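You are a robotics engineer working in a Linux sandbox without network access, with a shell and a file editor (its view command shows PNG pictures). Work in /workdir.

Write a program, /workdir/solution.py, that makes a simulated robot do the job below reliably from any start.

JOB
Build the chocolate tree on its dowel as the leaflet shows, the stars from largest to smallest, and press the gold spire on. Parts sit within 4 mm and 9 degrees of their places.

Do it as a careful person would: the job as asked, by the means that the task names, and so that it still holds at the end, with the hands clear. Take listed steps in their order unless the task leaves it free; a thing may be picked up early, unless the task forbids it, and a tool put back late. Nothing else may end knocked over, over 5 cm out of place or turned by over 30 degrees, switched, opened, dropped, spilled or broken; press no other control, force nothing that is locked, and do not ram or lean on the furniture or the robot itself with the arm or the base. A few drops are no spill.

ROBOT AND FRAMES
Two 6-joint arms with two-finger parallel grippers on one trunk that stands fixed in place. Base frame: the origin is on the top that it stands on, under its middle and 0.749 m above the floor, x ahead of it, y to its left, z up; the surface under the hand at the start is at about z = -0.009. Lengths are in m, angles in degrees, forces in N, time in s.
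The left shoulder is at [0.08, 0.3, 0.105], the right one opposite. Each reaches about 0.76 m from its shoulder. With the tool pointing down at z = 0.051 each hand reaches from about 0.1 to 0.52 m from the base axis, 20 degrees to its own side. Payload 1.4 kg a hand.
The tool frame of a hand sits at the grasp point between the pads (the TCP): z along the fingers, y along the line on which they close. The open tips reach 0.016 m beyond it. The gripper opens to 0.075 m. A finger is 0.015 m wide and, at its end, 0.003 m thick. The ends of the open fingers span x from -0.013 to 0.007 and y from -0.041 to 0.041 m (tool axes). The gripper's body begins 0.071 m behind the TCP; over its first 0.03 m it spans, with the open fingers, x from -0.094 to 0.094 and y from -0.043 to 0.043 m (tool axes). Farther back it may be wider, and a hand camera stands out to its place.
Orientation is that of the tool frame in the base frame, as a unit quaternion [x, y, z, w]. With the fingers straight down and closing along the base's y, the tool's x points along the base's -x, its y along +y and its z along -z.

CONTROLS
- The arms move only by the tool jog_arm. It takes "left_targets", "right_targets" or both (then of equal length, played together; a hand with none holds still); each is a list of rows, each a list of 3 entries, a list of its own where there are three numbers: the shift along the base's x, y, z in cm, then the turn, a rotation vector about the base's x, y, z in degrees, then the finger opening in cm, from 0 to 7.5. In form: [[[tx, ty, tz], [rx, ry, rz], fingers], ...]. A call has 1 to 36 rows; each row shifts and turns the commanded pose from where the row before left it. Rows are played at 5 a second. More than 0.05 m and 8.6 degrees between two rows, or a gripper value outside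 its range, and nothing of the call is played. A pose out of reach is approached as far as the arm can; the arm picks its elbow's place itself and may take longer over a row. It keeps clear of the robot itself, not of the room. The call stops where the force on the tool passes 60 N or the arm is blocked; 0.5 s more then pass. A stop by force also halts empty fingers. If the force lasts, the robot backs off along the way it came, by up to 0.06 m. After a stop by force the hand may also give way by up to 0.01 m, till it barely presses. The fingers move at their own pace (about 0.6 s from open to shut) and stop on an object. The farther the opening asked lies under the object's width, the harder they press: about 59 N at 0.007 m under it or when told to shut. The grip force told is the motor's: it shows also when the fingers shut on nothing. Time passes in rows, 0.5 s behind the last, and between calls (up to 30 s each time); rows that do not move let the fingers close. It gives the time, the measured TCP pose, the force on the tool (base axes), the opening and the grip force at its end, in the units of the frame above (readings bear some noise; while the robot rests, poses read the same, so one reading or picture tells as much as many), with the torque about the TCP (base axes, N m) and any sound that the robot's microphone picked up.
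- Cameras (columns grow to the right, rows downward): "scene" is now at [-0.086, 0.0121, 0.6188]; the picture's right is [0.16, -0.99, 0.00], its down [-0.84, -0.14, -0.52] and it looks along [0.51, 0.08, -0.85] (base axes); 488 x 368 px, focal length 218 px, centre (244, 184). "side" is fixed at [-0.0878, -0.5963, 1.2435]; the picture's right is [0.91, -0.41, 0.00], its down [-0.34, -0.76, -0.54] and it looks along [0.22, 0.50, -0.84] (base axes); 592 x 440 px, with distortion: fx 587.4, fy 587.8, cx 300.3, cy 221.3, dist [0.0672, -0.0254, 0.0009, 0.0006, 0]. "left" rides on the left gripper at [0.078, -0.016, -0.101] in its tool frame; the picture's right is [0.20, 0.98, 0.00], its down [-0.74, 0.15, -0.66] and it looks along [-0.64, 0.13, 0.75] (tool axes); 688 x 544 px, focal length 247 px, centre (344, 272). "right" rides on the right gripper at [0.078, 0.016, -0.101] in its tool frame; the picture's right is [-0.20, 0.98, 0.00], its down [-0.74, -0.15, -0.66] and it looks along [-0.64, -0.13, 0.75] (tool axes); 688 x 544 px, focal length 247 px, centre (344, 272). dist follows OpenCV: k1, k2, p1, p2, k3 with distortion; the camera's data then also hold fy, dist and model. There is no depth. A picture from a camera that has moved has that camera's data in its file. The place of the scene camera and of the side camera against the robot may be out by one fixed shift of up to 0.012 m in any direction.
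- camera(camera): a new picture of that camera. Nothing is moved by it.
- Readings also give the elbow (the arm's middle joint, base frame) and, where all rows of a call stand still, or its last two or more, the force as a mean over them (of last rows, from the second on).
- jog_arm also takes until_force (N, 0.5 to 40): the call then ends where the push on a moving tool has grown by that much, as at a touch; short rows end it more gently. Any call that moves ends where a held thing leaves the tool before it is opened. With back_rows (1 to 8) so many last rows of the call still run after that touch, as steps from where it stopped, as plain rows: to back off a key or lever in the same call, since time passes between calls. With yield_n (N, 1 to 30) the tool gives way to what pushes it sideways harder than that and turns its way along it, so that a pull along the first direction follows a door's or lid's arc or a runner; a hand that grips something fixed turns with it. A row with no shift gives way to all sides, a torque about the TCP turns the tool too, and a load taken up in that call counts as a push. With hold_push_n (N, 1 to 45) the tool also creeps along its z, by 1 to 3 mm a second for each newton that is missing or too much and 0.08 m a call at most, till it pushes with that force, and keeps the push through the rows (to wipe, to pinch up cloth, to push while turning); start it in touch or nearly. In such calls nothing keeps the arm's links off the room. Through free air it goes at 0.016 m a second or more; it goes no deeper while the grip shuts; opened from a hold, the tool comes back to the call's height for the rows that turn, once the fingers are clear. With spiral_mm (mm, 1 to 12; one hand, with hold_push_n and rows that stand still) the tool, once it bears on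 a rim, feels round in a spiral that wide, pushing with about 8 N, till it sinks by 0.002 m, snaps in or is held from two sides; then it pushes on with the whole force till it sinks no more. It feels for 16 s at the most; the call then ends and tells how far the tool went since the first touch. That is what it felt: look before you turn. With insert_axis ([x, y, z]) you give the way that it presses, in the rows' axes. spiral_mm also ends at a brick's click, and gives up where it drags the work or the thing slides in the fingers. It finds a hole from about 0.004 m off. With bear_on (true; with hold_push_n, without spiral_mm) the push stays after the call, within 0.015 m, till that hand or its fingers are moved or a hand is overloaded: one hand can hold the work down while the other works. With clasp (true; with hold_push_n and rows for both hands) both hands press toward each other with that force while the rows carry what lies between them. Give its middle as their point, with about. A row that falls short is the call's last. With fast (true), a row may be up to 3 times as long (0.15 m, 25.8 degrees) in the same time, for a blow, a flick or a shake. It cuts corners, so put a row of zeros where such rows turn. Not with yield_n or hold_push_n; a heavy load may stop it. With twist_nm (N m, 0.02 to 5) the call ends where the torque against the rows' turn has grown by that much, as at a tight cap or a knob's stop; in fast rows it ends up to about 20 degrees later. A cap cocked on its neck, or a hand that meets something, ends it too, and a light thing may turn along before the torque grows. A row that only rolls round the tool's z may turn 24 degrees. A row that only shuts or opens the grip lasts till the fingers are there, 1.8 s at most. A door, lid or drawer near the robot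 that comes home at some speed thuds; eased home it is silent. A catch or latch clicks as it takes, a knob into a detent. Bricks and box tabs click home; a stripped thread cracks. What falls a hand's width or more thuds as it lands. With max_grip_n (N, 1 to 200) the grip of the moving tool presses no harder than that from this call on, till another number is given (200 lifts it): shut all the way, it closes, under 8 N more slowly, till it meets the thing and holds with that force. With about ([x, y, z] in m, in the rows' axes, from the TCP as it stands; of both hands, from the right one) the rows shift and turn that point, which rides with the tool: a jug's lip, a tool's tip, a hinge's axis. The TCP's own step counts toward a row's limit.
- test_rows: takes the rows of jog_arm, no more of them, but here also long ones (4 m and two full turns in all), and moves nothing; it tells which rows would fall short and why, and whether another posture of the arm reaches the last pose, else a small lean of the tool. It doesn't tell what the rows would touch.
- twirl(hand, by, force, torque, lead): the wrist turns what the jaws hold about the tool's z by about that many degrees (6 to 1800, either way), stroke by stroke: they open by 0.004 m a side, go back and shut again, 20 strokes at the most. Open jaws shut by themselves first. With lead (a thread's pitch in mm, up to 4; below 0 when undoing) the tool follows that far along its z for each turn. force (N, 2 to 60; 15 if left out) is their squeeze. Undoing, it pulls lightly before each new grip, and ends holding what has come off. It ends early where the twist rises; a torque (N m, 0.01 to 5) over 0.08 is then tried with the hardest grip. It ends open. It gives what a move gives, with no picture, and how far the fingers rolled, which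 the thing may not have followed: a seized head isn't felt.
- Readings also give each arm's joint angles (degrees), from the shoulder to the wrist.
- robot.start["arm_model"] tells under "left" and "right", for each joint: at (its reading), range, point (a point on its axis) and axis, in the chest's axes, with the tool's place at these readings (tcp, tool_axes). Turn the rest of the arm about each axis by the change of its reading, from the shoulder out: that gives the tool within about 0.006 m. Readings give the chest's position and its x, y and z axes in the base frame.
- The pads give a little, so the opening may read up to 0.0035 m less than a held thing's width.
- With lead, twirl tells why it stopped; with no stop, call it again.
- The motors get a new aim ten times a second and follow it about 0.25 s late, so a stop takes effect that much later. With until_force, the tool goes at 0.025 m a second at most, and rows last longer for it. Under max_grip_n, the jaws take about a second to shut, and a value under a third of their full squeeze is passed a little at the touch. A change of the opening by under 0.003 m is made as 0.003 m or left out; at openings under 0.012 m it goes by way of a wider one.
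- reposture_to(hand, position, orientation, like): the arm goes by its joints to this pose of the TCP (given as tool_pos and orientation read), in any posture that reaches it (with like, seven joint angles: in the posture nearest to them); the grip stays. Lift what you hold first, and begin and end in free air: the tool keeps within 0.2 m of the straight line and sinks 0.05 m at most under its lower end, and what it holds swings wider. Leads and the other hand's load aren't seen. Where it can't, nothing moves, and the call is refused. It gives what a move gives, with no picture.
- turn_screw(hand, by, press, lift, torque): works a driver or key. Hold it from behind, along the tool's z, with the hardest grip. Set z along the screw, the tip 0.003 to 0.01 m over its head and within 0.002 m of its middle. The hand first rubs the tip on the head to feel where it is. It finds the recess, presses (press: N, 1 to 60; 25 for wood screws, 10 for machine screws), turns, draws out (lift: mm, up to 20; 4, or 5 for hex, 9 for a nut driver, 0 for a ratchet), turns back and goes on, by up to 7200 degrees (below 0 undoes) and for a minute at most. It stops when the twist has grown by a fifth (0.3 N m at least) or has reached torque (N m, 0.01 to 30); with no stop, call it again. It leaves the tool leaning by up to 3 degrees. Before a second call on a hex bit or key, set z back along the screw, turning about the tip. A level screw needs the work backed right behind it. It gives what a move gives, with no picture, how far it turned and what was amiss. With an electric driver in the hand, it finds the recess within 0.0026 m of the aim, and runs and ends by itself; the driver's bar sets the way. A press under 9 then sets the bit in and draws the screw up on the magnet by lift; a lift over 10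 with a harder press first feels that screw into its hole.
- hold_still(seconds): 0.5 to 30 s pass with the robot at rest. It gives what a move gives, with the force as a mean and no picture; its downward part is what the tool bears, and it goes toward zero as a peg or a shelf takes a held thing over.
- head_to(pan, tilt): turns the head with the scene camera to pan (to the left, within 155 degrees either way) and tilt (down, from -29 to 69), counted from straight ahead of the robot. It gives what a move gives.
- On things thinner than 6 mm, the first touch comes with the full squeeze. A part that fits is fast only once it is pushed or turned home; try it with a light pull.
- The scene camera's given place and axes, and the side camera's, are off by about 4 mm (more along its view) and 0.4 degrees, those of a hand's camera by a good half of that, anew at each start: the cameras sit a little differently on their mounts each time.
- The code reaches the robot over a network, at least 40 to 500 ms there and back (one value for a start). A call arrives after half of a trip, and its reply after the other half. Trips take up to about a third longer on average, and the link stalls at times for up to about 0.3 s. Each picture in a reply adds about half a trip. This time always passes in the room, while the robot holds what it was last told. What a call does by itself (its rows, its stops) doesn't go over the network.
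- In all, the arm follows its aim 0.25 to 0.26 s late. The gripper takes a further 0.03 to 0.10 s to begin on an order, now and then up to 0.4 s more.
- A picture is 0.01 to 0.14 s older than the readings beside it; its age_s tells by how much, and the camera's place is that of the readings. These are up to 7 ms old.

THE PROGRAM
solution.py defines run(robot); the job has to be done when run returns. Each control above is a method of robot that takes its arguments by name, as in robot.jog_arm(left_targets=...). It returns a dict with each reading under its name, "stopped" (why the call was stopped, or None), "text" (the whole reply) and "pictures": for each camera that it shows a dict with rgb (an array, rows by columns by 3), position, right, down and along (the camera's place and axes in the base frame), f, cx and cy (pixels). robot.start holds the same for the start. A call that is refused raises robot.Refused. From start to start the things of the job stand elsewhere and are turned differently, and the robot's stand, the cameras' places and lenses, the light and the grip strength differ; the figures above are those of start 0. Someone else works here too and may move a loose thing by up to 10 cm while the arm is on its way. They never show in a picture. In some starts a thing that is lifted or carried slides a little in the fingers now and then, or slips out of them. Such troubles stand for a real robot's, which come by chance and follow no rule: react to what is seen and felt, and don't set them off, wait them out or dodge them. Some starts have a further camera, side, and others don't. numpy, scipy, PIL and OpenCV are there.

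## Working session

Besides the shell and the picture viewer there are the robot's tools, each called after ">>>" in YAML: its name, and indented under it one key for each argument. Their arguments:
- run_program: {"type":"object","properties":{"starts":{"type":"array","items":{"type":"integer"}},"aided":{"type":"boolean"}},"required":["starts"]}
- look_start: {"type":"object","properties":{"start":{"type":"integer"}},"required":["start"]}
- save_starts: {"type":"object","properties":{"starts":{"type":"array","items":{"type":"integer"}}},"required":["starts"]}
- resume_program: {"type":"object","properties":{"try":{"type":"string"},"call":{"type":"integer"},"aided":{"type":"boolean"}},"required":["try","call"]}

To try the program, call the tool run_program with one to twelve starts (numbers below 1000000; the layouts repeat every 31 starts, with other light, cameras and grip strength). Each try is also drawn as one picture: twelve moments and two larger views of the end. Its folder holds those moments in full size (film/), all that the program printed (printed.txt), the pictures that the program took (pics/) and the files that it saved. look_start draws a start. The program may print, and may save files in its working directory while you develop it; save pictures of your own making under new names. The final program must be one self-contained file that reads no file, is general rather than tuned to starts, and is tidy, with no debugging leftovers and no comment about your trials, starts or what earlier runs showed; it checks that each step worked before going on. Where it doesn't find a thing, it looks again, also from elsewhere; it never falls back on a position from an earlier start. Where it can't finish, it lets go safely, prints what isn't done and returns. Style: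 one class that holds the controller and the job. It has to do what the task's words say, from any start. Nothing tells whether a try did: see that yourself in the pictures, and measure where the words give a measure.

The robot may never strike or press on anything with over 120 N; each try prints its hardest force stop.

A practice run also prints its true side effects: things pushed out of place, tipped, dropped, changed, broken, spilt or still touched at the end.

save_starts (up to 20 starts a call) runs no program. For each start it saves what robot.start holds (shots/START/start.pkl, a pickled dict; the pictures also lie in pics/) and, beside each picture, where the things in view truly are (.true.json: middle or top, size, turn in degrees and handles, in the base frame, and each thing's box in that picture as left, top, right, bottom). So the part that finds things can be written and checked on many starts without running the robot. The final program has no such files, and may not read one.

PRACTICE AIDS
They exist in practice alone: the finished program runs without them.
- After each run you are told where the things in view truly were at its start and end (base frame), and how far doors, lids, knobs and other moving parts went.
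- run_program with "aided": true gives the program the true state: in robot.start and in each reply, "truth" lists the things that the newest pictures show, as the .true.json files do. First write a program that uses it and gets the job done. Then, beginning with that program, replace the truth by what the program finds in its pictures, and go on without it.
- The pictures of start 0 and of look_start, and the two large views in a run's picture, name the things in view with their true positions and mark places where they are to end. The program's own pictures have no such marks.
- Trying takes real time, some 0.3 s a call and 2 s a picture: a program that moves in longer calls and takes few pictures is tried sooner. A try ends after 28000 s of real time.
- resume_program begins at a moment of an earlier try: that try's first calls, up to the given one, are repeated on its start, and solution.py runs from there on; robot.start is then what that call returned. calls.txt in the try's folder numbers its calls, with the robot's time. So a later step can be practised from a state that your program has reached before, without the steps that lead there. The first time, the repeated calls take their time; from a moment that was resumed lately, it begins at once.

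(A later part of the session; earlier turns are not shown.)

```bash
cd /workdir; cat src/c_move.py
```

```text
    def look(self, arm):
        """Takes and studies a picture of a hand camera."""
        view = self.view_of(self.robot.camera(camera=arm.name)["pictures"][arm.name], arm)
        if len(arm.views) < 3 and arm.gap > 60 * MM and arm.load is None:
            self.calibrate_mount(view)
        arm.views.append(arm.q)
        self.study(view)
        if self.foot.misses:
            self.glance(self.foot)
        if len(self.known()) < len(self.things) and self.calibrated(arm, 1.2 * DEG):
            self.discover(view)
        return view

    def glance(self, thing):
        """Looks for the foot or the leaflet with the head camera; tells whether it is seen."""
        view = self.view_of(self.robot.camera(camera="scene")["pictures"]["scene"], None)
        shown = 1 if thing.holder is None else self.track(view, thing)
        if id(thing) not in view.fits and (shown > 0.5 or thing.misses):
            self.locate(view, thing)
        self.head = view.pose[:3, 3]
        return id(thing) in view.fits

    def overview(self, thing):
        """Turns the head until the foot or the leaflet is seen."""
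        for pan, tilt in ((0, 52), (25, 42), (-25, 50), (10, 62), (45, 50), (0, 58)):
            if self.glance(thing):
                return
            self.note(self.robot.head_to(pan=pan, tilt=tilt))
        raise RuntimeError(f"the {thing.name} can't be found")

    # ------------------------------------------------------------ keeping clear

    def other(self, arm):
        return next(a for a in self.arms.values() if a is not arm)

    def balls(self, arm, q, opening, load=None):
        """Balls round an arm's links, hand and load, for a batch of joint readings."""
        local = gripper(round(opening / MM)).balls
        if load is not None:
            rim = apply(self.held_pose(load), load.shape.edges[::len(load.shape.edges) // 50, :3])
            if not self.well_held(load):
                rim = np.vstack((rim - PADS) @ turn(vec(0, [0, -45, -90], 0) * DEG) + PADS)
            local = np.r_[local, np.c_[rim, np.full(len(rim), 2 * MM)]]
        links, radii = self.link_balls(arm, q)
        return np.concatenate([links, apply(self.tool(arm, q=q), local[:, :3])], -2), np.r_[radii, local[:, 3]]

    def clearance(self, arm, q, opening, load=None, but=(), table=True, far=0.06):
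        """The room round an arm at each of a batch of joint readings, up to far."""
        centres, radii = self.balls(arm, q, opening, load)
        body, body_radii = centres[:, :5], radii[:5]
        centres, radii = centres[:, 6:], radii[6:]
        room = np.full(centres.shape[:2], far)
        if table:
            room = np.minimum(room, centres[..., 2] - radii - self.level())
        fence = ConvexHull(np.array(self.territory)[:, :2]).equations
        room = np.minimum(room, 0.15 - (centres[..., :2] @ fence[:, :2].T + fence[:, 2]).max(-1) - radii)
        solids = [(t.shape.pieces, self.pose(t), 12 * MM * (t is self.leaflet)) for t in self.known()
                  if t is not load and not any(t is b for b in but)]
        for pieces, pose, doubt in solids + [(self.stand, np.eye(4), 6 * MM), (self.plates, np.eye(4), 6 * MM)]:
            local = apply(inverse(pose), centres)
            for piece in pieces:
                near = norm(local - piece.centre) < piece.radius + radii + far
                depth = (local[near] @ piece.planes[:, :3].T + piece.planes[:, 3]).max(-1)
                depth -= doubt + np.broadcast_to(radii, near.shape)[near]
                if pieces is self.plates:
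                    # Their place is known only roughly, and a part may lie right beside them.
                    depth = np.maximum(depth, 4 * MM + depth / 8)
                room[near] = np.minimum(room[near], depth)
        own = norm(centres[:, 10:, None] - body[:, None]) - radii[10:, None] - body_radii
        mate = self.other(arm)
        others, other_radii = self.balls(mate, mate.q, mate.opening)
        bulky = other_radii > 8 * MM
        across = np.sqrt(np.maximum((centres ** 2).sum(-1)[..., None] - 2 * centres @ others[bulky].T
                                    + (others[bulky] ** 2).sum(-1), 0)) - radii[:, None] - other_radii[bulky]
        return np.min([room.min(1), own.min((1, 2)) - 5 * MM, across.min((1, 2)) - 20 * MM], 0)

    def vias(self, arm, ends, wildness, count=200):
        """Random joint readings between two others, raised and drawn in, the nearest to both first."""
        rng = self.rng
        blend = np.clip(rng.uniform(-0.5, 1.5, (count, 1)), 0, 1)
        tools = self.tool(arm, q=ends[0] + blend * (ends[1] - ends[0]))
        inward = (arm_base(arm.side) - tools[:, :3, 3]) * [1, 1, 0]
        places = tools[:, :3, 3] + inward * rng.uniform(-0.3 * wildness, 0.65, (count, 1))
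        places[:, 2] = np.minimum(places[:, 2] + rng.uniform(-0.1, 0.3, count), 0.33 + 0.1 * wildness)
        spin, tip = wildness * rng.normal(size=(2, count, 1)) * 0.5
        vias = self.solve(arm, frame(places, turn(spin * UP) @ tools[:, :3, :3] @ turn(tip * vec(0, 1, 0))))
        vias[:, 0] += wildness * rng.normal(size=count) * 0.3
        vias = vias[(joint_room(vias) > 4 * DEG) & (abs(vias[:, 4] - np.pi / 2) < 65 * DEG)]
        return vias[np.argsort(joint_distance(vias[:, None], ends).sum(1))]

    def route(self, arm, goal):
        """Joint readings to pass through on a clear way to a goal, found by growing a tree from each end."""
        ends = np.array([arm.q, goal])
        spare = self.clearance(arm, ends, arm.opening, arm.load) - 3 * MM

        def clear(q):
            needed = np.minimum((spare + 0.08 * joint_distance(q[:, None], ends)).min(1), margin)
            return self.clearance(arm, q, arm.opening, arm.load, far=margin + 0.03) >= needed

        def advance(a, b):
            """How far a straight way is clear, and whether that is all of it."""
            way = np.linspace(a, b, int(joint_distance(a, b) / (12 * MM)) + 3)
            blocked = np.flatnonzero(~clear(way))
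            return (way[max(blocked[0] - 2, 0)], False) if len(blocked) else (b, True)

        def grow(tree, via):
            """Adds a branch towards a via; a tree holds the whole way to each of its nodes."""
            branch = min(tree, key=lambda way: joint_distance(way[-1], via))
            node, there = advance(branch[-1], via)
            tree.append(branch + [node])
            return there

        trees = [[ends[0]]], [[ends[1]]]
        for wildness, margin in ((0.3, 24 * MM), (0.7, 22 * MM), (1, 17 * MM), (1, 13 * MM), (1.3, 10 * MM)):
            margin += 16 * MM * (len(arm.views) < 4)
            vias = np.r_[ends[1:], self.vias(arm, ends, wildness)]
            for k, via in enumerate(vias[clear(vias)][:50]):
                first, second = trees[::1 if k % 2 == 0 else -1]
                grow(first, via)
                if grow(second, first[-1][-1]):
                    path, stops = trees[0][-1] + trees[1][-1][-2::-1], [0]
                    while stops[-1] < len(path) - 1:
                        stops.append(next(i for i in range(len(path) - 1, 0, -1)
                                          if i == stops[-1] + 1 or advance(path[stops[-1]], path[i])[1]))
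                    return np.array(path)[stops[1:]]
        raise self.snag(arm, goal, "has no clear way")

    def admitted(self, arm, tools):
        """Whether the robot, which keeps well clear of its own body, lets the hand have all of some poses."""
        trials = (self.rows(arm, np.linspace(arm.aim, q, 5)[1:]) for q in self.solve(arm, tools))
        replies = (self.robot.test_rows(**{arm.name + "_targets": rows}) for rows in trials)
        return not any("no clear posture" in reply["text"] for reply in replies)

    @staticmethod
    def snag(arm, q, trouble):
        """Notes a posture that couldn't be had, so that plans shun it; gives the error to raise."""
        arm.snags.append(q)
        return RuntimeError(f"the {arm.name} arm {trouble}")

    # ------------------------------------------------------------ moving

    def rows(self, arm, aims):
        poses = arm_chain(arm.side, np.vstack([arm.aim, aims]))[2]
        shifts = np.diff(poses[:, :3, 3], axis=0) * 100
        turns = turn_vector(poses[1:, :3, :3] @ np.swapaxes(poses[:-1, :3, :3], 1, 2)) / DEG
        return [[s.tolist(), t.tolist(), min(arm.opening * 100, 7.5)] for s, t in zip(shifts, turns)]

    def note_stop(self, arm):
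        """After a stop the robot aims at the pose reached, but keeps the place asked if only the turn fell short."""
        asked, reached = arm_chain(arm.side, np.array([arm.aim, arm.q]))[2]
        if "short by 0.0 m" in self.reply["text"] and not self.reply["stopped"]:
            reached[:3, 3] = asked[:3, 3]
        arm.aim, arm.stopped = arm_joints(arm.side, reached), True

    def drive(self, arm, aims, **options):
        """Plays joint aims as rows; raises if the arm is stopped or loses its load."""
        for chunk in np.array_split(aims, (len(aims) - 1) // 36 + 1):
            reply = self.robot.jog_arm(**{arm.name + "_targets": self.rows(arm, chunk)}, **options)
            self.note(reply)
            trouble = reply["stopped"] or ("out of reach" in reply["text"] and "a pose was out of reach")
            arm.aim = chunk[-1]
            if trouble:
                self.note_stop(arm)
            if arm.load is not None and (arm.gap < arm.held_gap - 8 * MM or "left the tool" in str(trouble)):
                name = arm.load.name
                self.fallen.add(name)
                self.forget(arm.load)
                arm.load = None
                raise RuntimeError(f"the {name} slipped out of the fingers")
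            if trouble:
                raise self.snag(arm, aims[-1], f"was stopped: {trouble}")

    def paced(self, arm, start, goal, stride):
        """Joint aims from a start to a goal, eased in and out, the tool going a stride a row at most."""
        poses = arm_chain(arm.side, np.linspace(start, goal, 21))[2]
        steps = to_step(inverse(poses[:-1]) @ poses[1:])
        count = int(32 * max(norm(steps[:, :3]).max() / stride, norm(steps[:, 3:]).max() / (8 * DEG))) + 1
        return start + np.outer(eased(count), goal - start)

    def travel(self, arm, tool):
        """Takes a tool to a pose by a clear way."""
        goal = self.solve(arm, tool)
        if joint_room(goal) < DEG:
            raise self.snag(arm, goal, "can't reach a pose")
        stops = np.vstack([arm.aim, self.route(arm, goal)])
        legs = []
        for a, b in zip(stops, stops[1:]):
            room = self.clearance(arm, np.linspace(a, b, 12)[2:-2], arm.opening, arm.load).min()
            legs.append(self.paced(arm, a, b, np.clip(1.3 * room, 15 * MM, 32 * MM if arm.load else 45 * MM)))
        aims = np.vstack([np.vstack([leg, leg[-1]]) for leg in legs])
        trial = self.rows(arm, aims[::-(len(aims) // 36 + 1)][::-1])
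        if "fall short" in self.robot.test_rows(**{arm.name + "_targets": trial})["text"]:
            raise self.snag(arm, goal, "can't follow its way")
        self.drive(arm, aims)
        if arm.stopped:
            # At rest in free air, the arm shows the aim that the robot truly has.
            self.drive(arm, [arm.aim] * 5)
            arm.aim, arm.stopped = arm.q, False

    def glide(self, arm, tool, stride=15 * MM, point=np.zeros(3)):
        """Takes a point of the tool straight to its place at a pose nearby, keeping the lead that the aim has."""
        start = self.tool(arm) @ frame(point)
        step = to_step(inverse(start) @ tool @ frame(point))
        count = int(1.6 * max(norm(step[:3]) / stride, norm(step[3:]) / (5 * DEG))) + 1
        way = self.solve(arm, start @ to_pose(np.outer(eased(count), step)) @ frame(-point))
        if joint_room(way).min() < min(0, joint_room(arm.q)):
            raise self.snag(arm, way[-1], "can't reach a pose")
        aims = way + np.clip(arm.aim - arm.q, -1.5 * DEG, 1.5 * DEG)
        self.drive(arm, np.vstack([aims, aims[-1]]))

    def rise(self, arm, height):
        """Lifts a hand, drawn back first where the robot's body is in the way; gives the pose that it rose from."""
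        tool = self.tool(arm)
        for _ in range(5):
            if self.admitted(arm, moved(tool, np.outer([0.6, 1, 0.3], height * UP))):
                break
            tool = moved(tool, 0.5 * MM * UP - 10 * MM * ahead_of(tool))
            self.glide(arm, tool)
        self.glide(arm, moved(tool, height * UP))
        return tool

    def settle(self, arm, tool, tolerance=0.6 * MM, point=np.zeros(3), tries=5):
        """Corrects the aim by the readings until a point of the tool rests where it should, or is held off."""
        target = apply(tool, point[None])[0]
        for _ in range(tries):
            now = self.tool(arm)
            askew = norm(to_step(inverse(now) @ tool)[3:]) > 0.7 * DEG
            held_off = norm(self.reply[arm.name + "_contact_force"]) > 25
            if held_off or norm(apply(now, point[None])[0] - target) < tolerance and not askew:
                return
            axes = (tool if askew else now)[:3, :3]
            change = self.solve(arm, frame(target - axes @ point, axes)) - arm.q
            self.drive(arm, [arm.aim + 0.75 * change * min(1, 2 * DEG / abs(change).max())])

    def fingers(self, arm, opening, **options):
        arm.opening = min(opening, MAX_GAP)
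        self.drive(arm, [arm.aim] * 2, **options)

    def park(self, arm):
        """Folds an arm back over its own side, away from the tree."""
        headings = arm.side * np.array([15, 35, 55, -5]) * DEG
        tools = frame(arm_base(arm.side) * [1, 1, 0] + 0.2 * bearing(headings) + 0.29 * UP,
                      attitude(headings, 45 * DEG))
        room = self.clearance(arm, self.solve(arm, tools), MAX_GAP, far=20 * MM)
        tool = tools[(np.minimum(norm((tools[:, :3, 3] - self.dowel(0))[:, :2]), 0.25) + 3 * room).argmax()]
        if norm(self.tool(arm)[:3, 3] - tool[:3, 3]) > 30 * MM:
            self.travel(arm, tool)

    def park_both(self):
        for arm in self.arms.values():
            self.park(arm)

    # ------------------------------------------------------------ looking round

    def viewpoints(self, arm, targets, distances, tilts=(-10, 40), count=4000):
        """Random clear tool poses whose camera has one of the targets in the open part of its picture."""
        rng, spread = self.rng, np.clip(np.arange(count) / 1000, 1, 1.75)  # later ones serve where room is short
        targets = targets[rng.integers(len(targets), size=count)]
        headings = heading_of(targets - arm_base(arm.side)) + rng.normal(size=count) * spread * 40 * DEG
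        axes = attitude(headings, rng.uniform(*tilts, count) * DEG) @ arm.camera[:3, :3]
        rays = vec(rng.uniform(-0.6, 0.6, count) * spread, rng.uniform(-0.75, -0.25, count), 1)
        rays *= (rng.uniform(*distances, count) / norm(rays))[:, None]
        tools = frame(targets - (axes @ rays[..., None])[..., 0], axes) @ inverse(arm.camera)
        q = self.solve(arm, tools)
        fine = np.flatnonzero((joint_room(q) > 8 * DEG) & (tools[:, 2, 3] > 0.11))[:250]
        fine = fine[self.clearance(arm, q[fine], arm.opening, arm.load) > 50 * MM] if len(fine) else fine
        return tools[fine], q[fine]

    @staticmethod
    def in_sight(arm, tools, points, farthest):
        """For each tool pose and point, whether the hand camera would see it past the gripper."""
        seen = apply(inverse(tools @ arm.camera), points)
        u, v = np.moveaxis(seen[..., :2] / np.maximum(seen[..., 2:], MM), -1, 0)
        return (abs(u) < 1.25) & (abs(v) < 1) & ((v < -0.2) | (abs(u) > 0.8)) & (norm(seen) < farthest)

    def visit(self, arm, tools, scores):
        """Goes to the best of some poses that can be reached; tells whether there was one."""
        for k in np.argsort(-scores)[:4]:
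            try:
                self.travel(arm, tools[k])
                return True
            except RuntimeError:
                if arm.stopped:
                    self.park(arm)
        return False

    def survey_options(self, arm):
        """Views for an arm, rated by the unsearched table and the landmarks they show, and by novelty."""
        chances = self.interest / self.interest.sum()
        marks = np.array([middle(t.name, self.pose(t)) for t in self.known() if t is not self.leaflet])
        targets = np.r_[self.spots[self.rng.choice(len(chances), 30, p=chances)], marks]
        tools, q = self.viewpoints(arm, targets if len(arm.views) > 1 else self.dowel(0.05)[None], (0.2, 0.38))
        eyes = (tools @ arm.camera)[:, None, :3, 3]
        shown = self.in_sight(arm, tools, self.spots, 0.44) & (eyes[..., 2] > 0.58 * norm(eyes - self.spots))
        novelty = np.min([norm((q - past) * [0.5, 0.7, 0.7, 1, 1, 0.7]) for past in arm.views + [arm.q]], 0)
        scores = np.sqrt(self.in_sight(arm, tools, marks, 0.4).sum(1)) * (0.3 + np.minimum(novelty, 1))
        if len(self.known()) < len(self.things):
            scores = 0.3 * scores + 6 * (shown @ chances) * (scores > 0 if len(arm.views) < 5 else 1)
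        if len(arm.views) < 5:
            rim = self.dowel(FOOT_TOP) + self.foot.shape.radius * bearing(np.arange(8) * np.pi / 4)
            centres, radii = self.balls(arm, q, arm.opening)
            scores = scores * [0.3 ** passes_within(rim, self.head, c, radii).any(1).sum() for c in centres]
        return Record(arm=arm, tools=tools, scores=scores, shown=shown)

    def survey(self, options):
        """Takes a view. An arm that isn't calibrated yet goes by the foot, so that must not have been moved."""
        arm = options.arm
        if self.visit(arm, options.tools, options.scores):
            if self.calibrated(arm) or self.glance(self.foot) or len(arm.views) >= 5:
                self.interest[options.shown[options.scores.argmax()]] *= 0.4
                self.look(arm)

    def search(self, wanted, most=14):
        """Looks over the table from ever new places until wanted() gives what it is after."""
        for _ in range(most):
            if wanted():
                break
            options = max(map(self.survey_options, self.arms.values()), key=lambda o: o.scores.max(initial=-1))
            self.park(self.other(options.arm))
            self.survey(options)
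        return wanted()

    def inspect(self, arm, thing, tries=3):
        """Looks at a thing from new places; gives its fit once it is seen."""
        for _ in range(tries):
            if thing.holder is None:
                return None
            target = middle(thing.name, self.pose(thing))[None]
            tools, q = self.viewpoints(arm, target, (0.16, 0.3), (0, 60))
            down = (tools @ arm.camera)[:, :3, 3] - target
            scores = np.minimum(norm(q - arm.q), 0.6) - 2 * norm(down) - 2 * abs(down[:, 2] / norm(down) - 0.6)
            if self.visit(arm, tools, scores) and id(thing) in (view := self.look(arm)).fits:
                return view.fits[id(thing)]
        return None

    def watch(self, arm):
        """Sets the free arm's camera on the dowel's tip from the side; gives that arm if it could."""
        mate, tip = self.other(arm), self.dowel(DOWEL_TOP)
        tools, q = self.viewpoints(mate, tip[None], (0.2, 0.42), (30, 75))
        sight = (tools @ mate.camera)[:, :3, 3] - tip
        ahead = ahead_of(self.tool(arm))
        scores = (norm(np.cross(sight, ahead)[:, 2:]) - 0.5 * abs(sight[:, 2]) + 0.2 * sight @ ahead) / norm(sight)
        scores -= 2 * norm(sight) + 0.1 * norm(q - mate.q)
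        apart = norm((tools[:, :3, 3] - tip)[:, :2]) > 0.14
        return mate if self.visit(mate, tools[apart], scores[apart]) else None
```

```bash
cd /workdir; cat src/b_mind.py
```

```text
class ChocolateTree:
    """The controller and the job."""

    CELL = 2 * MM
    GRID = vec(*np.meshgrid(np.arange(-0.06, 0.78, CELL), np.arange(-0.75, 0.75, CELL), indexing="ij"), 0)

    def __init__(self, robot):
        self.robot = robot
        self.rng = np.random.default_rng(1)
        self.state, self.cov = np.zeros(0), np.zeros((0, 0))
        self.table = self.unknowns([7 * MM], -4 * MM)
        self.head_shift = self.unknowns([5 * MM] * 3)
        self.head_mount = self.unknowns([3 * MM, 3 * MM, 5 * MM] + [0.4 * DEG] * 3)
        self.head_drift = self.unknowns([0.5 * MM] * 3 + [0.06 * DEG] * 3)
        self.arms = {name: self.new_arm(name, side) for name, side in (("left", 1), ("right", -1))}
        self.foot, self.leaflet = self.new_thing("foot"), self.new_thing("leaflet")
        self.parts = [self.new_thing(name) for name in ORDER]
        self.things = [self.foot, self.leaflet] + self.parts
        self.stack, self.stray, self.snapped, self.head = [], None, False, None
        self.firmness, self.fallen = FIRM, set()
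        self.stand = [box((-58, 58), (-58, 58), (-20, 50)),
                      convex([vec(x + dx, y, z) for x, z in ((0, 0), (-0.14, 0.45))
                              for dx in (-0.025, 0.025) for y in (-0.025, 0.025)])]
        self.plates = [box((18, front), (y - 103, y + 103), (-20, top))
                       for y in (-300, 300) for front, top in ((102, 16), (62, 70))]
        self.spots = self.GRID[::10, ::10].reshape(-1, 3)
        self.interest = prospect(self.spots)
        self.territory = [vec(x, y, 0) for x in (0.0, 0.45) for y in (-0.33, 0.33)]
        self.note(robot.start)

    # ------------------------------------------------------------ the filter

    def unknowns(self, sigmas, means=0.0):
        """Adds values to the filter; gives their slots."""
        slots = slice(len(self.state), len(self.state) + len(sigmas))
        self.state = np.r_[self.state, np.zeros(len(sigmas)) + means]
        self.cov = np.pad(self.cov, (0, len(sigmas)))
        self.cov[slots, slots] = np.diag(np.square(sigmas))
        return Record(at=slots, sigmas=np.array(sigmas))

    def new_arm(self, name, side):
        start = self.robot.start
        read = frame(start[name + "_tool_pos"], Rotation.from_quat(start[name + "_orientation"]).as_matrix())
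        q = arm_joints(side, read)
        return Record(
            name=name, side=side, q=q, aim=q, slack=np.zeros(6), opening=MAX_GAP, views=[], snags=[],
            load=None, stopped=False, camera=inverse(read) @ picture_pose(start["pictures"][name]),
            base=self.unknowns([6 * MM, 5 * MM, 4 * MM, 0.3 * DEG, 0.4 * DEG, 0], [8 * MM, 0, 0, 0, -0.8 * DEG, 0]),
            zero=self.unknowns(np.array([1, 0.8, 1.2, 2, 2.5, 3]) * DEG, np.array([0, 0, 0, 1, 0, 0]) * DEG),
            sag=self.unknowns(np.array([0, 0.04, 0.08, 0.2, 0.3, 0.05]) * DEG,
                              np.array([0, 0.04, 0.03, 0.3, -0.4, 0]) * DEG),
            play=self.unknowns(np.full(6, 0.025 * DEG), np.array([0.13, 0.02, 0, 0, 0.04, 0.05]) * DEG),
            drift=self.unknowns(np.array([0.06, 0.05, 0.06, 0.12, 0.12, 0.12]) * DEG),
            mount=self.unknowns([2.8 * MM] * 3 + [0.3 * DEG] * 3))

    def new_thing(self, name):
        """Its holder is None until it is found, then the table, an arm or the foot."""
        return Record(name=name, shape=SHAPES[name], error=self.unknowns(np.zeros(6)), holder=None,
                      rest=np.eye(4), misses=0, sightings=0, droops=0)

    def fade(self, values, kept):
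        """Lets passing errors be drawn anew, but for a share that is kept."""
        self.state[values.at] *= kept
        self.cov[values.at] *= kept
        self.cov[:, values.at] *= kept
        self.cov[values.at, values.at] += np.diag(values.sigmas ** 2 * (1 - kept ** 2))

    def loosen(self, thing, sigmas):
        self.cov[thing.error.at, thing.error.at] += np.diag(np.square(sigmas))

    def assign(self, thing, holder, rest, sigmas):
        """Starts a thing afresh at a pose in its holder's frame."""
        thing.holder, thing.rest, thing.misses = holder, rest, 0
        self.fade(thing.error, 0)
        self.loosen(thing, sigmas)

    def linearise(self, pose_of):
        """A pose that depends on the state, and how its own step changes with the state."""
        poses = pose_of(self.state + np.vstack([0 * self.state, 1e-6 * np.eye(len(self.state))]))
        return poses[0], to_step(inverse(poses[0]) @ poses[1:]).T / 1e-6

    def absorb(self, slopes, info, pull, floor):
        """The Kalman update for a measured step, given in information form."""
        cross = self.cov @ slopes.T
        gain = cross @ np.linalg.inv(np.eye(6) + info @ (slopes @ cross + floor))
        self.state += gain @ pull
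        self.cov -= gain @ info @ cross.T
        self.cov = (self.cov + self.cov.T) / 2

    # ------------------------------------------------------------ where things truly are

    def mounting(self, arm, state):
        return frame(arm_base(arm.side)) @ to_pose(state[..., arm.base.at]) @ frame(-arm_base(arm.side))

    def joint_errors(self, arm, q, state):
        return (state[..., arm.zero.at] + state[..., arm.sag.at] * weight_torques(arm.side, q)
                - state[..., arm.play.at] * arm.slack + state[..., arm.drift.at])

    def tool(self, arm, state=None, q=None):
        """The true pose of a tool, now or at other joint readings."""
        state, q = self.state if state is None else state, arm.q if q is None else q
        return self.mounting(arm, state) @ arm_chain(arm.side, q + self.joint_errors(arm, q, state))[2]

    def solve(self, arm, tool):
        """The joint readings at which a tool truly has a pose."""
        q = arm_joints(arm.side, inverse(self.mounting(arm, self.state)) @ tool)
        return q - self.joint_errors(arm, q - self.state[arm.zero.at], self.state)

    def level(self):
        return self.state[self.table.at][0]

    def held_pose(self, thing, state=None):
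        """The pose of a thing in its holder's frame."""
        error = (self.state if state is None else state)[..., thing.error.at]
        return frame(thing.rest[:3, 3] + error[..., :3], turn(error[..., 3:]) @ thing.rest[:3, :3])

    def pose(self, thing, state=None):
        state = self.state if state is None else state
        if thing.holder is self.table:
            carrier = frame(state[..., self.table.at] * UP)
        elif thing.holder is self.foot:
            carrier = self.pose(self.foot, state)
        else:
            carrier = self.tool(thing.holder, state)
        return carrier @ self.held_pose(thing, state)

    def eye(self, view, state):
        if view.arm is None:
            error = state[..., self.head_mount.at] + state[..., self.head_drift.at]
            return frame(state[..., self.head_shift.at]) @ view.pose @ to_pose(error)
        return self.tool(view.arm, state) @ view.arm.camera @ to_pose(state[..., view.arm.mount.at])

    def known(self):
        return [thing for thing in self.things if thing.holder is not None]

    def loose(self):
        return [part for part in self.parts if part.holder is self.table]

    def link_balls(self, arm, q):
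        """Balls that fill an arm from its base to its wrist, and their radii."""
        points = arm_chain(arm.side, q + self.state[arm.zero.at])[0]
        stations = np.r_[0, np.linspace(1, 2, 7), np.linspace(2, 3, 7)[1:], 3.5, 4]
        blend = np.maximum(0, 1 - abs(stations[:, None] - np.arange(6)))
        radii = np.array([52, 48, 42, 42, 42, 42, 48, 52, 50, 42, 40, 40, 42, 45, 42, 40]) * MM
        return apply(self.mounting(arm, self.state), blend @ points), radii

    # ------------------------------------------------------------ seeing

    def note(self, reply):
        self.reply = reply
        self.snapped |= "heard: snap" in reply["text"]
        for name, arm in self.arms.items():
            axes = Rotation.from_quat(reply[name + "_orientation"]).as_matrix()
            self.follow(arm, frame(reply[name + "_tool_pos"], axes))
            arm.gap = reply[name + "_finger_gap"]

    def follow(self, arm, read):
        q = arm_joints(arm.side, read)
        way = norm(q - arm.q)
        if way > 0.3 * DEG:
            self.fade(arm.drift, 0.9 * np.exp(-way / (30 * DEG)))
        arm.slack = np.clip(arm.slack + (q - arm.q) / (0.2 * DEG), -1, 1)
        arm.q = q

    def view_of(self, picture, arm):
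        pose = picture_pose(picture)
        if arm:
            self.follow(arm, pose @ inverse(arm.camera))
        else:
            self.fade(self.head_drift, 0)
        raw = picture["rgb"].astype(np.float32)
        image = cv2.GaussianBlur(raw, (0, 0), 0.7)
        view = Record(arm=arm, pose=pose, image=image, focal=picture["f"], size=np.array(raw.shape[1::-1]),
                      centre=np.array([picture["cx"], picture["cy"]]) - 0.5, fits={},
                      fine_field=edge_field(image, 5), field=edge_field(cv2.GaussianBlur(raw, (0, 0), 1.2), 7))
        if arm:
            uv = np.stack(np.meshgrid(*[np.arange(2, n, 4) for n in view.size]), -1)
            rays = vec(*np.moveaxis((uv - view.centre) / view.focal, -1, 0), 1).reshape(-1, 3)
            camera = arm.camera @ to_pose(self.state[arm.mount.at])
            hand = screened(self.hand(arm).pieces, apply(camera, rays), camera[:3, 3], 2 * MM)
            view.field *= cv2.resize(1 - hand.reshape(uv.shape[:2]).astype(np.float32), view.size)[..., None]
        view.wide_field = cv2.GaussianBlur(view.field, (0, 0), 1.5)
        return view

    @staticmethod
    def hand(arm):
        return gripper(round(arm.gap / MM * 5) / 5)

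    def occlusion(self, view, state, but=None):
        """A test for points in the camera's frame: does the robot or a known thing hide them?"""
        eye = self.eye(view, state)
        solids = [(t.shape.pieces, self.pose(t, state)) for t in self.known() if t is not but]
        solids += [(self.hand(arm).pieces, self.tool(arm, state)) for arm in self.arms.values()]
        solids = [(pieces, inverse(pose) @ eye) for pieces, pose in solids + [(self.stand + self.plates, np.eye(4))]]
        centres, radii = map(np.concatenate, zip(*[self.link_balls(a, a.q) for a in self.arms.values()]))

        def hidden(points):
            hit = passes_within(apply(eye, points), eye[:3, 3], centres, radii).any(1)
            for pieces, local in solids:
                grow = min(2 * norm(local[:3, 3]) / view.focal, 5 * MM)
                hit |= screened(pieces, apply(local, points), local[:3, 3], grow)
            return hit

        return hidden

    def match(self, view, thing, slack=np.zeros(6)):
        """Fits a thing where the filter expects it, with more slack in its pose if so asked."""
        pose, slopes = self.linearise(lambda x: inverse(self.eye(view, x)) @ self.pose(thing, x))
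        own = slopes[:, thing.error.at] * slack
        spread = slopes @ self.cov @ slopes.T + own @ own.T
        hidden = self.occlusion(view, self.state, thing)
        outline = trace(view, thing.shape, pose, hidden)
        if len(outline.uv) < 8:
            return None
        step = sweep(view, outline, pose, spread, self.rng)
        guess = self.state + self.cov @ slopes.T @ np.linalg.solve(spread + 1e-10 * np.eye(6), step)
        fit = fit_outline(view, thing.shape, pose, spread, step, self.occlusion(view, guess, thing))
        if fit:
            fit.slopes, fit.slack, fit.eye = slopes, slack, inverse(pose)[:3, 3]
            fit.doubt = np.sqrt(((outline.slopes @ spread) * outline.slopes).sum(1).mean()) * pose[2, 3] / view.focal
        return fit

    def accept(self, view, thing, fit):
        self.loosen(thing, fit.slack)
        bent = np.repeat([0.05 * MM + 0.06 * norm(fit.step[:3]), 0.03 * DEG + 0.06 * norm(fit.step[3:])], 3)
        # A hand sees its own load at a shallow angle, and misjudges how far away that is.
        depth = np.r_[fit.eye, 0, 0, 0] * 0.01 * (thing.holder is view.arm)
        self.absorb(fit.slopes, fit.info, fit.pull, np.diag(bent ** 2) + np.outer(depth, depth))
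        thing.misses, thing.sightings = 0, thing.sightings + 1
        view.fits[id(thing)] = fit

    def track(self, view, thing):
        """Updates the filter with a thing in a picture, or counts a miss; gives the share that should show."""
        fit = self.match(view, thing)
        if fit is None or fit.doubt > 8 * MM and thing.shape.radius < 25 * MM:
            return 0
        shown = fit.outline.shown
        needed = 0.5 + 2 / len(fit.outline.uv) + min(0.1, 15 * fit.doubt) + 0.1 * (1 - shown)
        good = fit.quality > needed and fit.surprise < 25
        shaky = not good or fit.quality < 0.8 and thing.holder is view.arm
        if shaky and fit.doubt < 4 * MM and shown > 0.4 and len(fit.outline.uv) > 13:
            loose = self.match(view, thing, self.leeway(thing))
            if loose and loose.quality > max(needed + 0.1, fit.quality + 0.1 * (fit.surprise < 25)):
                fit, good = loose, True
            elif fit.quality < 0.4 and shown > 0.6:
                thing.misses += 1
        if good and thing.holder is view.arm and self.hanging_quality(view, thing) > fit.quality + 0.04:
            thing.misses += 2
        elif good:
            self.accept(view, thing, fit)
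        return shown

    def hanging_quality(self, view, part):
        """How well a held star fits if it hangs; a level one is seen edge on, and may fit any line behind it."""
        level, fits = part.rest, []
        for angle in [35, 55, 75] * (part.name in STARS):
            part.rest = swing(angle * DEG) @ level
            fits.append(self.match(view, part, self.leeway(part)))
        part.rest = level
        return max((fit.quality for fit in fits if fit), default=0)

    def leeway(self, thing):
        """How far a thing may have shifted unnoticed: on the table, on the dowel or in the fingers."""
        if thing.holder is self.table:
            return looseness(5 * MM, 6 * DEG, 0, 0)
        if thing.holder is self.foot:
            return looseness(0.3 * MM, 8 * DEG, MM, DEG)
        return np.array([2.5 * MM, 0.5 * MM, 2.5 * MM, 2 * DEG, 6 * DEG, 2 * DEG])

    def calibrate_mount(self, view):
        """Fits the open fingers, which tells how the hand camera sits."""
        arm = view.arm
        pose, slopes = self.linearise(lambda x: inverse(arm.camera @ to_pose(x[..., arm.mount.at])))
        shape = solid(self.hand(arm).edges, [])
        spread = slopes @ self.cov @ slopes.T
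        field = edge_field(cv2.GaussianBlur(view.image, (0, 0), 1.0), 7)
        bare = Record(**{**vars(view), "field": field, "wide_field": cv2.GaussianBlur(field, (0, 0), 1.5)})
        fit = fit_outline(view, shape, pose, spread, sweep(bare, trace(view, shape, pose), pose, spread, self.rng))
        if fit and fit.quality > 0.6:
            self.absorb(slopes, fit.info, fit.pull, np.diag([0.4 * MM] * 3 + [0.2 * DEG] * 3) ** 2)

    def study(self, view):
        """Follows every known thing in a picture, those most easily told apart first."""
        eye = self.eye(view, self.state)

        def prominence(thing):
            way = middle(thing.name, self.pose(thing)) - eye[:3, 3]
            return min(thing.shape.radius, 0.05) / norm(way) * (0.3 + abs(way[2]) / norm(way))

        order = sorted(self.known(), key=prominence, reverse=True)
        if not self.calibrated(view.arm):
            order.sort(key=lambda thing: thing is not self.foot)
        for thing in order:
            if thing is not self.leaflet and prominence(thing) * view.focal > 3:
                self.track(view, thing)
        for part in self.loose():
            doubtful = id(part) in view.fits and view.fits[id(part)].quality < 0.8
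            if part.misses > min(part.sightings - 1, 1) or doubtful and self.size_lead(view, part) < -1:
                self.forget(part)
        if any(id(part) in view.fits for part in self.stack):
            self.foot.misses = 0

    def size_lead(self, view, part):
        """How clearly a star fits better at its own size than at the next ones; from 1 on it is plain."""
        if part.name not in STARS:
            return np.inf
        own, slack = part.shape, self.leeway(part)
        fit, rivals = self.match(view, part, slack), []
        for name, (tip, _) in STARS.items():
            if 0 < abs(tip - STARS[part.name][0]) < 10:
                part.shape = SHAPES[name]
                rivals.append(self.match(view, part, slack))
        part.shape = own
        if not (fit and all(rivals)):
            return 0
        return (fit.quality - max(rival.quality for rival in rivals)) * min(len(fit.outline.uv), 100) / 10

    def suspect(self, place, reach):
        """Draws the search to the table round a place."""
        away = norm((self.spots - place)[:, :2])
        self.interest = np.maximum(self.interest, np.exp(-(away / reach) ** 2) / reach)

    def forget(self, part):
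        """Gives a part up as lost, to be looked for around its last place first."""
        self.interest = np.maximum(self.interest, prospect(self.spots) * 0.05)
        place = self.pose(part)[:3, 3]
        self.suspect(place, 0.13)
        if norm((place - self.dowel(0))[:2]) < 20 * MM:
            self.stray = part
        part.holder, part.sightings, part.shape = None, 0, SHAPES[part.name]

    def identify(self, view, place, radius, tint, hidden):
        """The best fitting kind of thing for a patch on the table: its merit, name and pose."""
        light, (glare, red, yellow) = np.median(tint[:, 0]), tint[tint[:, 0].argmax()]
        likely = {name: 0.45 < radius / (notch * MM) < 2.3 for name, (_, notch) in STARS.items()}
        likely.update(trunk=light < -0.1 and 8 * MM < radius < 38 * MM,
                      ring=radius < 28 * MM and glare > -0.25 and red + yellow < 0.6,
                      spire=radius < 36 * MM and np.percentile(tint[:, 2], 80) > 0.4)
        camera = inverse(self.eye(view, self.state)) @ frame(self.level() * UP)
        fallen = {part.name for part in self.parts if part.holder is None} & self.fallen
        trials = []
        for name in filter(likely.get, likely):
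            reach = 5 if name == "ring" else 7
            shifts = vec(*np.mgrid[-reach:reach + 1, -reach:reach + 1].reshape(2, -1), 0) * 3 * MM
            for rest in moved(np.array(postures(name, name in fallen)), place):
                outline = trace(view, SHAPES[name], camera @ rest, spacing=3.0)
                if len(outline.uv) > 5:
                    uv = pixels(view, apply(camera @ rest, outline.place) + (shifts @ camera[:3, :3].T)[:, None])
                    score = agreement(view.field, uv, outline.normals) @ outline.weight / outline.weight.sum()
                    trials.append((score.max(), name, moved(rest, shifts[score.argmax()])))
        best = (0, None, None)
        for score, name, rest in sorted(trials, key=lambda trial: -trial[0])[:6]:
            if score < 0.25:
                break
            ways = np.kron(np.eye(2), rest[:3, :3].T) * looseness(2 * MM, 4 * DEG, MM, 3 * DEG * propped(rest))
            shape, pose, spread = SHAPES[name], camera @ rest, ways @ ways.T
            step = sweep(view, trace(view, shape, pose), pose, spread, self.rng, 600)
            fit = fit_outline(view, shape, pose, spread, step, hidden)
            if fit and fit.outline.shown > 0.6:
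                merit = fit.quality - 0.3 * np.average(np.minimum(abs(fit.miss), 1), weights=fit.outline.weight)
                rest = rest @ to_pose(fit.step)
                merit -= 0.1 * (name in STARS) + 0.05 * propped(rest)
                if merit > best[0]:
                    best = (merit, name, rest if propped(rest) else at_rest(name, rest))
        return best

    def discover(self, view):
        """Looks over the table in a picture for the things that aren't known."""
        eye = self.eye(view, self.state)
        cells = apply(inverse(eye), self.GRID + (self.level() + 8 * MM) * UP)
        uv, far = pixels(view, cells), norm(cells)
        steep = eye[2, 3] / far
        valid = in_picture(view, uv) & (steep > 0.42) & (cells[..., 2] > 0.03) & (far < 4.6 * MM * view.focal)
        hidden = self.occlusion(view, self.state)
        free = valid[::2, ::2].copy()
        free[free] = ~hidden(cells[::2, ::2][free])
        valid &= np.kron(free, np.ones((2, 2), bool))[:len(valid), :valid.shape[1]]
        if valid[::8, ::8].sum() < 20:
            return
        plain = ndimage.minimum_filter(valid, 15) & (far < 1.8 * MM * view.focal) & (steep > 0.55)
        self.interest[plain[::10, ::10].ravel()] *= 0.25
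        tint = tint_map(view, uv, valid)
        finds = []
        for (i, j), radius in blobs(tint, valid):
            patch = tint[max(i - 4, 0):i + 5, max(j - 4, 0):j + 5].reshape(-1, 3)
            if prospect(self.GRID[i, j]) > 0:
                finds.append(self.identify(view, self.GRID[i, j], radius * self.CELL, patch, hidden))
        for merit, name, rest in sorted(finds, key=lambda find: -find[0]):
            part = next((t for t in self.parts if t.name == name and t.holder is None), None)
            if merit < 0.35 or part is None or not self.vacant(name, rest):
                continue
            self.assign(part, self.table, rest, looseness(6 * MM, 8 * DEG * has_yaw(name, rest)))
            self.loosen(part, looseness(0, 0, 2 * MM, 3 * DEG) * propped(rest))
            fit = self.match(view, part)
            unmistakable = [t.name for t in self.parts if t.name in STARS and t.holder is None] == [name]
            if fit and fit.quality > 0.55 and (unmistakable or merit > 0.5 and self.size_lead(view, part) > 0.3):
                self.accept(view, part, fit)
                self.territory.append(rest[:3, 3])
            else:
                part.holder = None
                self.suspect(rest[:3, 3], 0.03)

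    def vacant(self, name, rest):
        """Whether no known part or foot lies where a thing would."""
        return all(norm((middle(name, rest) - middle(t.name, self.pose(t)))[:2])
                   > 0.55 * (SHAPES[name].radius + t.shape.radius)
                   for t in self.known() if t.holder is self.table and t is not self.leaflet)

    def locate(self, view, thing):
        """Searches a whole picture for the foot or the leaflet; if that fails, all stays as it was."""
        eye, old = self.eye(view, self.state), self.held_pose(thing)
        before = self.state.copy(), self.cov.copy(), dict(vars(thing))
        if thing is self.foot:
            places, turns = self.GRID[30:360:3, 100:-100:3].reshape(-1, 3), np.zeros(1)
            sigmas = looseness(6 * MM, 12 * DEG * (len(self.stack) > 1), 0, 0)
        else:
            places, turns = self.GRID[200::5, ::5].reshape(-1, 3), np.arange(-50, 51, 4) * DEG
            sigmas = looseness(6 * MM, 2 * DEG, 0, 0)
        yaws = (heading_of(places - eye[:3, 3]) - np.pi / 2)[:, None] + turns
        rests = frame(places[:, None], turn(yaws[..., None] * UP)).reshape(-1, 4, 4)
        camera = inverse(eye) @ frame(self.level() * UP)
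        scores = rank_poses(view, thing.shape, camera @ rests, vec(0, -0.45, 0.6))
        if thing.holder is not None:
            scores -= 0.2 * (norm(rests[:, :3, 3] - old[:3, 3]) > 0.14)
            rests[:, :3, :3] = old[:3, :3]
        fits = []
        for _ in range(8):
            rest = rests[scores.argmax()]
            scores[norm(rests[:, :3, 3] - rest[:3, 3]) < 20 * MM] = -1
            self.assign(thing, self.table, rest, sigmas)
            fit = self.match(view, thing)
            if fit and fit.outline.shown > 0.3:
                fits.append((fit.quality * (0.7 + 0.3 * fit.outline.shown), rest, fit))
        merit, rest, fit = max(fits, key=lambda f: f[0], default=(0, None, None))
        if merit > (0.62 if thing is self.foot else 0.55):
            thing.rest = rest
            self.accept(view, thing, fit)
        else:
            self.state, self.cov, fields = before
            vars(thing).update(fields)

    def calibrated(self, arm, limit=0.7 * DEG):
        """Whether the direction of a hand camera is known to within a limit."""
        slopes = self.linearise(lambda x: self.eye(Record(arm=arm), x))[1][3:]
        return np.trace(slopes @ self.cov @ slopes.T) < limit ** 2
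```

```bash
cd /workdir; cat dev/x301.py; echo ------; cat dev/x302.py; echo ------; cat dev/arc.py; echo -----; cat dev/res.py; echo ----; cat dev/mk.sh; grep -n -A12 "def levelling_arc" src/*.py; grep -n -A6 "def limp" src/*.py; grep -n "^GENTLE\|^FIRM\|GENTLE,\|^STARS\|^PADS\|^DOWEL_TOP" src/a_head.py; grep -n -A6 "^def swing\|^def ahead_of" src/a_head.py
```

```text
_gl=Dev.glide
def _g(s,arm,tool,*a,**k):
    _gl(s,arm,tool,*a,**k)
    if sys._getframe(1).f_code.co_name=='draw_on':
        s.robot.camera(camera=arm.name);t,f=s.tr(arm.load),s.tr(s.foot)
        say('   ARC',s.robot.n,'tilt',t['tilt'],'foot',np.array(f['centre'])*1e3,'star-tip',(np.subtract(t['centre'],f['centre'])-UP*.103)*1e3,s.reply[arm.name+'_contact_force'])
Dev.glide=_g
_th=Dev.thread
def _t(s,arm):
    try: _th(s,arm)
    except RuntimeError as e: print(e)
    raise ValueError('end')
Dev.thread=_t
------
def _probe(s,arm,tag):
    s.robot.camera(camera=arm.name);t,f=s.tr(arm.load),s.tr(s.foot)
    say('   ARC',tag,s.robot.n,'tilt',t['tilt'],'foot',np.array(f['centre'][:2])*1e3,'star-tip ahead %.0f up %.0f'%tuple(np.array([ahead_of(s.tool(arm)),UP])@(np.subtract(t['centre'],f['centre'])-UP*.103)*1e3),s.reply[arm.name+'_gripper_force'])
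def _d(s,arm,goal):
    star=arm.load
    for short,grip,stride in VARIANTS:
        tool=goal(DOWEL_TOP);planned=s.dowel(0)
        descent=levelling_arc(moved(tool,short*MM*ahead_of(tool)),0.866*star.shape.radius-short*MM)
        s.travel(arm,descent[0]);s.look(arm)
        if grip: s.fingers(arm,0,max_grip_n=grip)
        s.note(s.robot.hold_still(seconds=WAIT));_probe(s,arm,(short,grip,stride))
        for k,tool in enumerate(moved(descent[1:],s.dowel(0)-planned)):
            s.glide(arm,tool,stride*MM)
            if k: _probe(s,arm,k)
        s.loosen(s.foot,looseness(4*MM,DEG,0,0));s.look(arm);star.misses=3
        s.withdraw(arm,15*MM,star.shape.radius*np.array([(0,1.7)]))
        s.look(arm);star.misses=3;s.foot.misses=1;s.glance(s.foot)
    raise SystemExit
Dev.draw_on=_d
_fg=Dev.forget
def _f(s,th):
    if any(a.load is th for a in s.arms.values()): say('PRINT lost');raise SystemExit
    _fg(s,th)
Dev.forget=_f
------
import sys,glob,re
for d in sorted(glob.glob('/workdir/runs/%s*'%sys.argv[1])):
  for l in open(d+'/dev.txt'):
    m=re.match(r'   ARC (\(.*\)|\S+) \d+ tilt (\d+) foot \[ *(\S+) +(\S+) *\] star-tip ahead (\S+) up (\S+) (\S+)',l)
    if m:
        f=complex(float(m[3]),float(m[4]))
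        if m[1][0]=='(': f0=f;print('\n',m[1],m[7],'N',end=': ')
        print('%s°(%s,%s)f%.0f'%(m[2],m[5],m[6],abs(f-f0)),end=' ')
    elif l.startswith('PRINT'): print('\n',l.strip()[:70],end='')
-----
"""res.py RUN CALL [EXP]: a solution that goes on from the state of RUN after CALL."""
import sys,base64,zlib;sys.path.insert(0,'/workdir/dev')
from replay import *
K=replay(sys.argv[1],int(sys.argv[2])+1)
class P(pickle.Pickler):
    def persistent_id(s,o): return next((n for n,v in SHAPES.items() if v is o),None) if type(o) is Record else None
b=io.BytesIO();P(b).dump({k:v for k,v in vars(K).items() if k not in('robot','reply','spots','stand','plates')})
s=source()+open('/workdir/dev/tail.py').read()+'\n_ST=%r\n'%base64.b64encode(zlib.compress(b.getvalue()))+'''
import base64
class _U(_pk.Unpickler):
    def persistent_load(s,n): return SHAPES[n]
_init=ChocolateTree.__init__
def _new(s,robot):
    robot.start['pictures']={c:robot.r.camera(camera=c)['pictures'][c] for c in ('left','right')};_init(s,robot);new=dict(vars(s));s.__dict__.update(_U(_io.BytesIO(_zl.decompress(base64.b64decode(_ST)))).load())
    for a,b in list(zip(s.things,new['things']))+list(zip(s.arms.values(),new['arms'].values())):
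        for k,v in vars(b).items():
            if not hasattr(a,k): setattr(a,k,v)
    s.note(robot.start)
Dev.__init__=_new;Dev.get_bearings=lambda s:None
'''+(open(sys.argv[3]).read() if len(sys.argv)>3 else '')
open('/workdir/solution.py','w').write(s)
----
#!/bin/sh
cd /workdir; cat src/*.py > solution.py; [ "$1" = final ] || cat dev/tail.py >> solution.py; python -m py_compile solution.py && wc -l solution.py
src/a_head.py:657:def levelling_arc(tool, reach):
src/a_head.py-658-    """Tool poses down to a given one that lay a hanging star level on a support some way ahead of the pads."""
src/a_head.py-659-    lever = 7 * MM * UP - reach * ahead_of(tool)
src/a_head.py-660-    shifts = turn(np.outer(np.arange(90, -1, -15) * DEG, tool[:3, 1])) @ lever - lever
src/a_head.py-661-    return moved(tool, np.vstack([arc_start(tool, reach), shifts]))
src/a_head.py-662-
src/a_head.py-663-
src/a_head.py-664-def entry_height(name):
src/a_head.py-665-    """The height at which a part has the dowel's tip safely in its hole."""
src/a_head.py-666-    return DOWEL_TOP - (4 if name == "spire" else 7) * MM
src/a_head.py-667-
src/a_head.py-668-
src/a_head.py-669-def headroom(held):
src/d_plan.py:11:    def limp(self, part):
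src/d_plan.py-12-        """Whether a part is a star that droops in the firmest grip it stands, and so is carried hanging."""
src/d_plan.py-13-        return part.name in STARS and part.droops > (0 if self.firmness < FIRM else 2)
src/d_plan.py-14-
src/d_plan.py-15-    def grip_at(self, part, pose, lift, heading, tilt):
src/d_plan.py-16-        """The tool pose over or at a grip; a star that is to hang is taken deeper, or it would swing out."""
src/d_plan.py-17-        floor = pose[2, 3] if part.name in STARS else self.level()
23:STARS = {"star 1": (66, 28.8), "star 2": (58, 26.8), "star 3": (50, 24.8),
28:DOWEL_TOP = 206 * MM
38:PADS = np.array([1.0, 0.0, 10.0]) * MM  # where the fingers touch a part
46:GENTLE = 8            # a grip, in N, that soft chocolate stands
47:FIRM = 25             # a grip, in N, that holds a star level
618:def ahead_of(tool):
619-    """The level direction in which a tool's fingers lean."""
620-    return np.cross(tool[..., :3, 1], UP)
621-
622-
623-def upright_tilt(held):
624-    """The tilt of the tool at which a held part stands upright."""
--
637:def swing(angle):
638-    """A turn about the line between the pads."""
639-    return frame(PADS, turn(vec(0, angle, 0))) @ frame(-PADS)
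640-
641-
642-def resting_pose(name, held, spot, heading):
643-    """The tool pose that lays a held part on a spot of the table, with the hand camera clear of that."""
```

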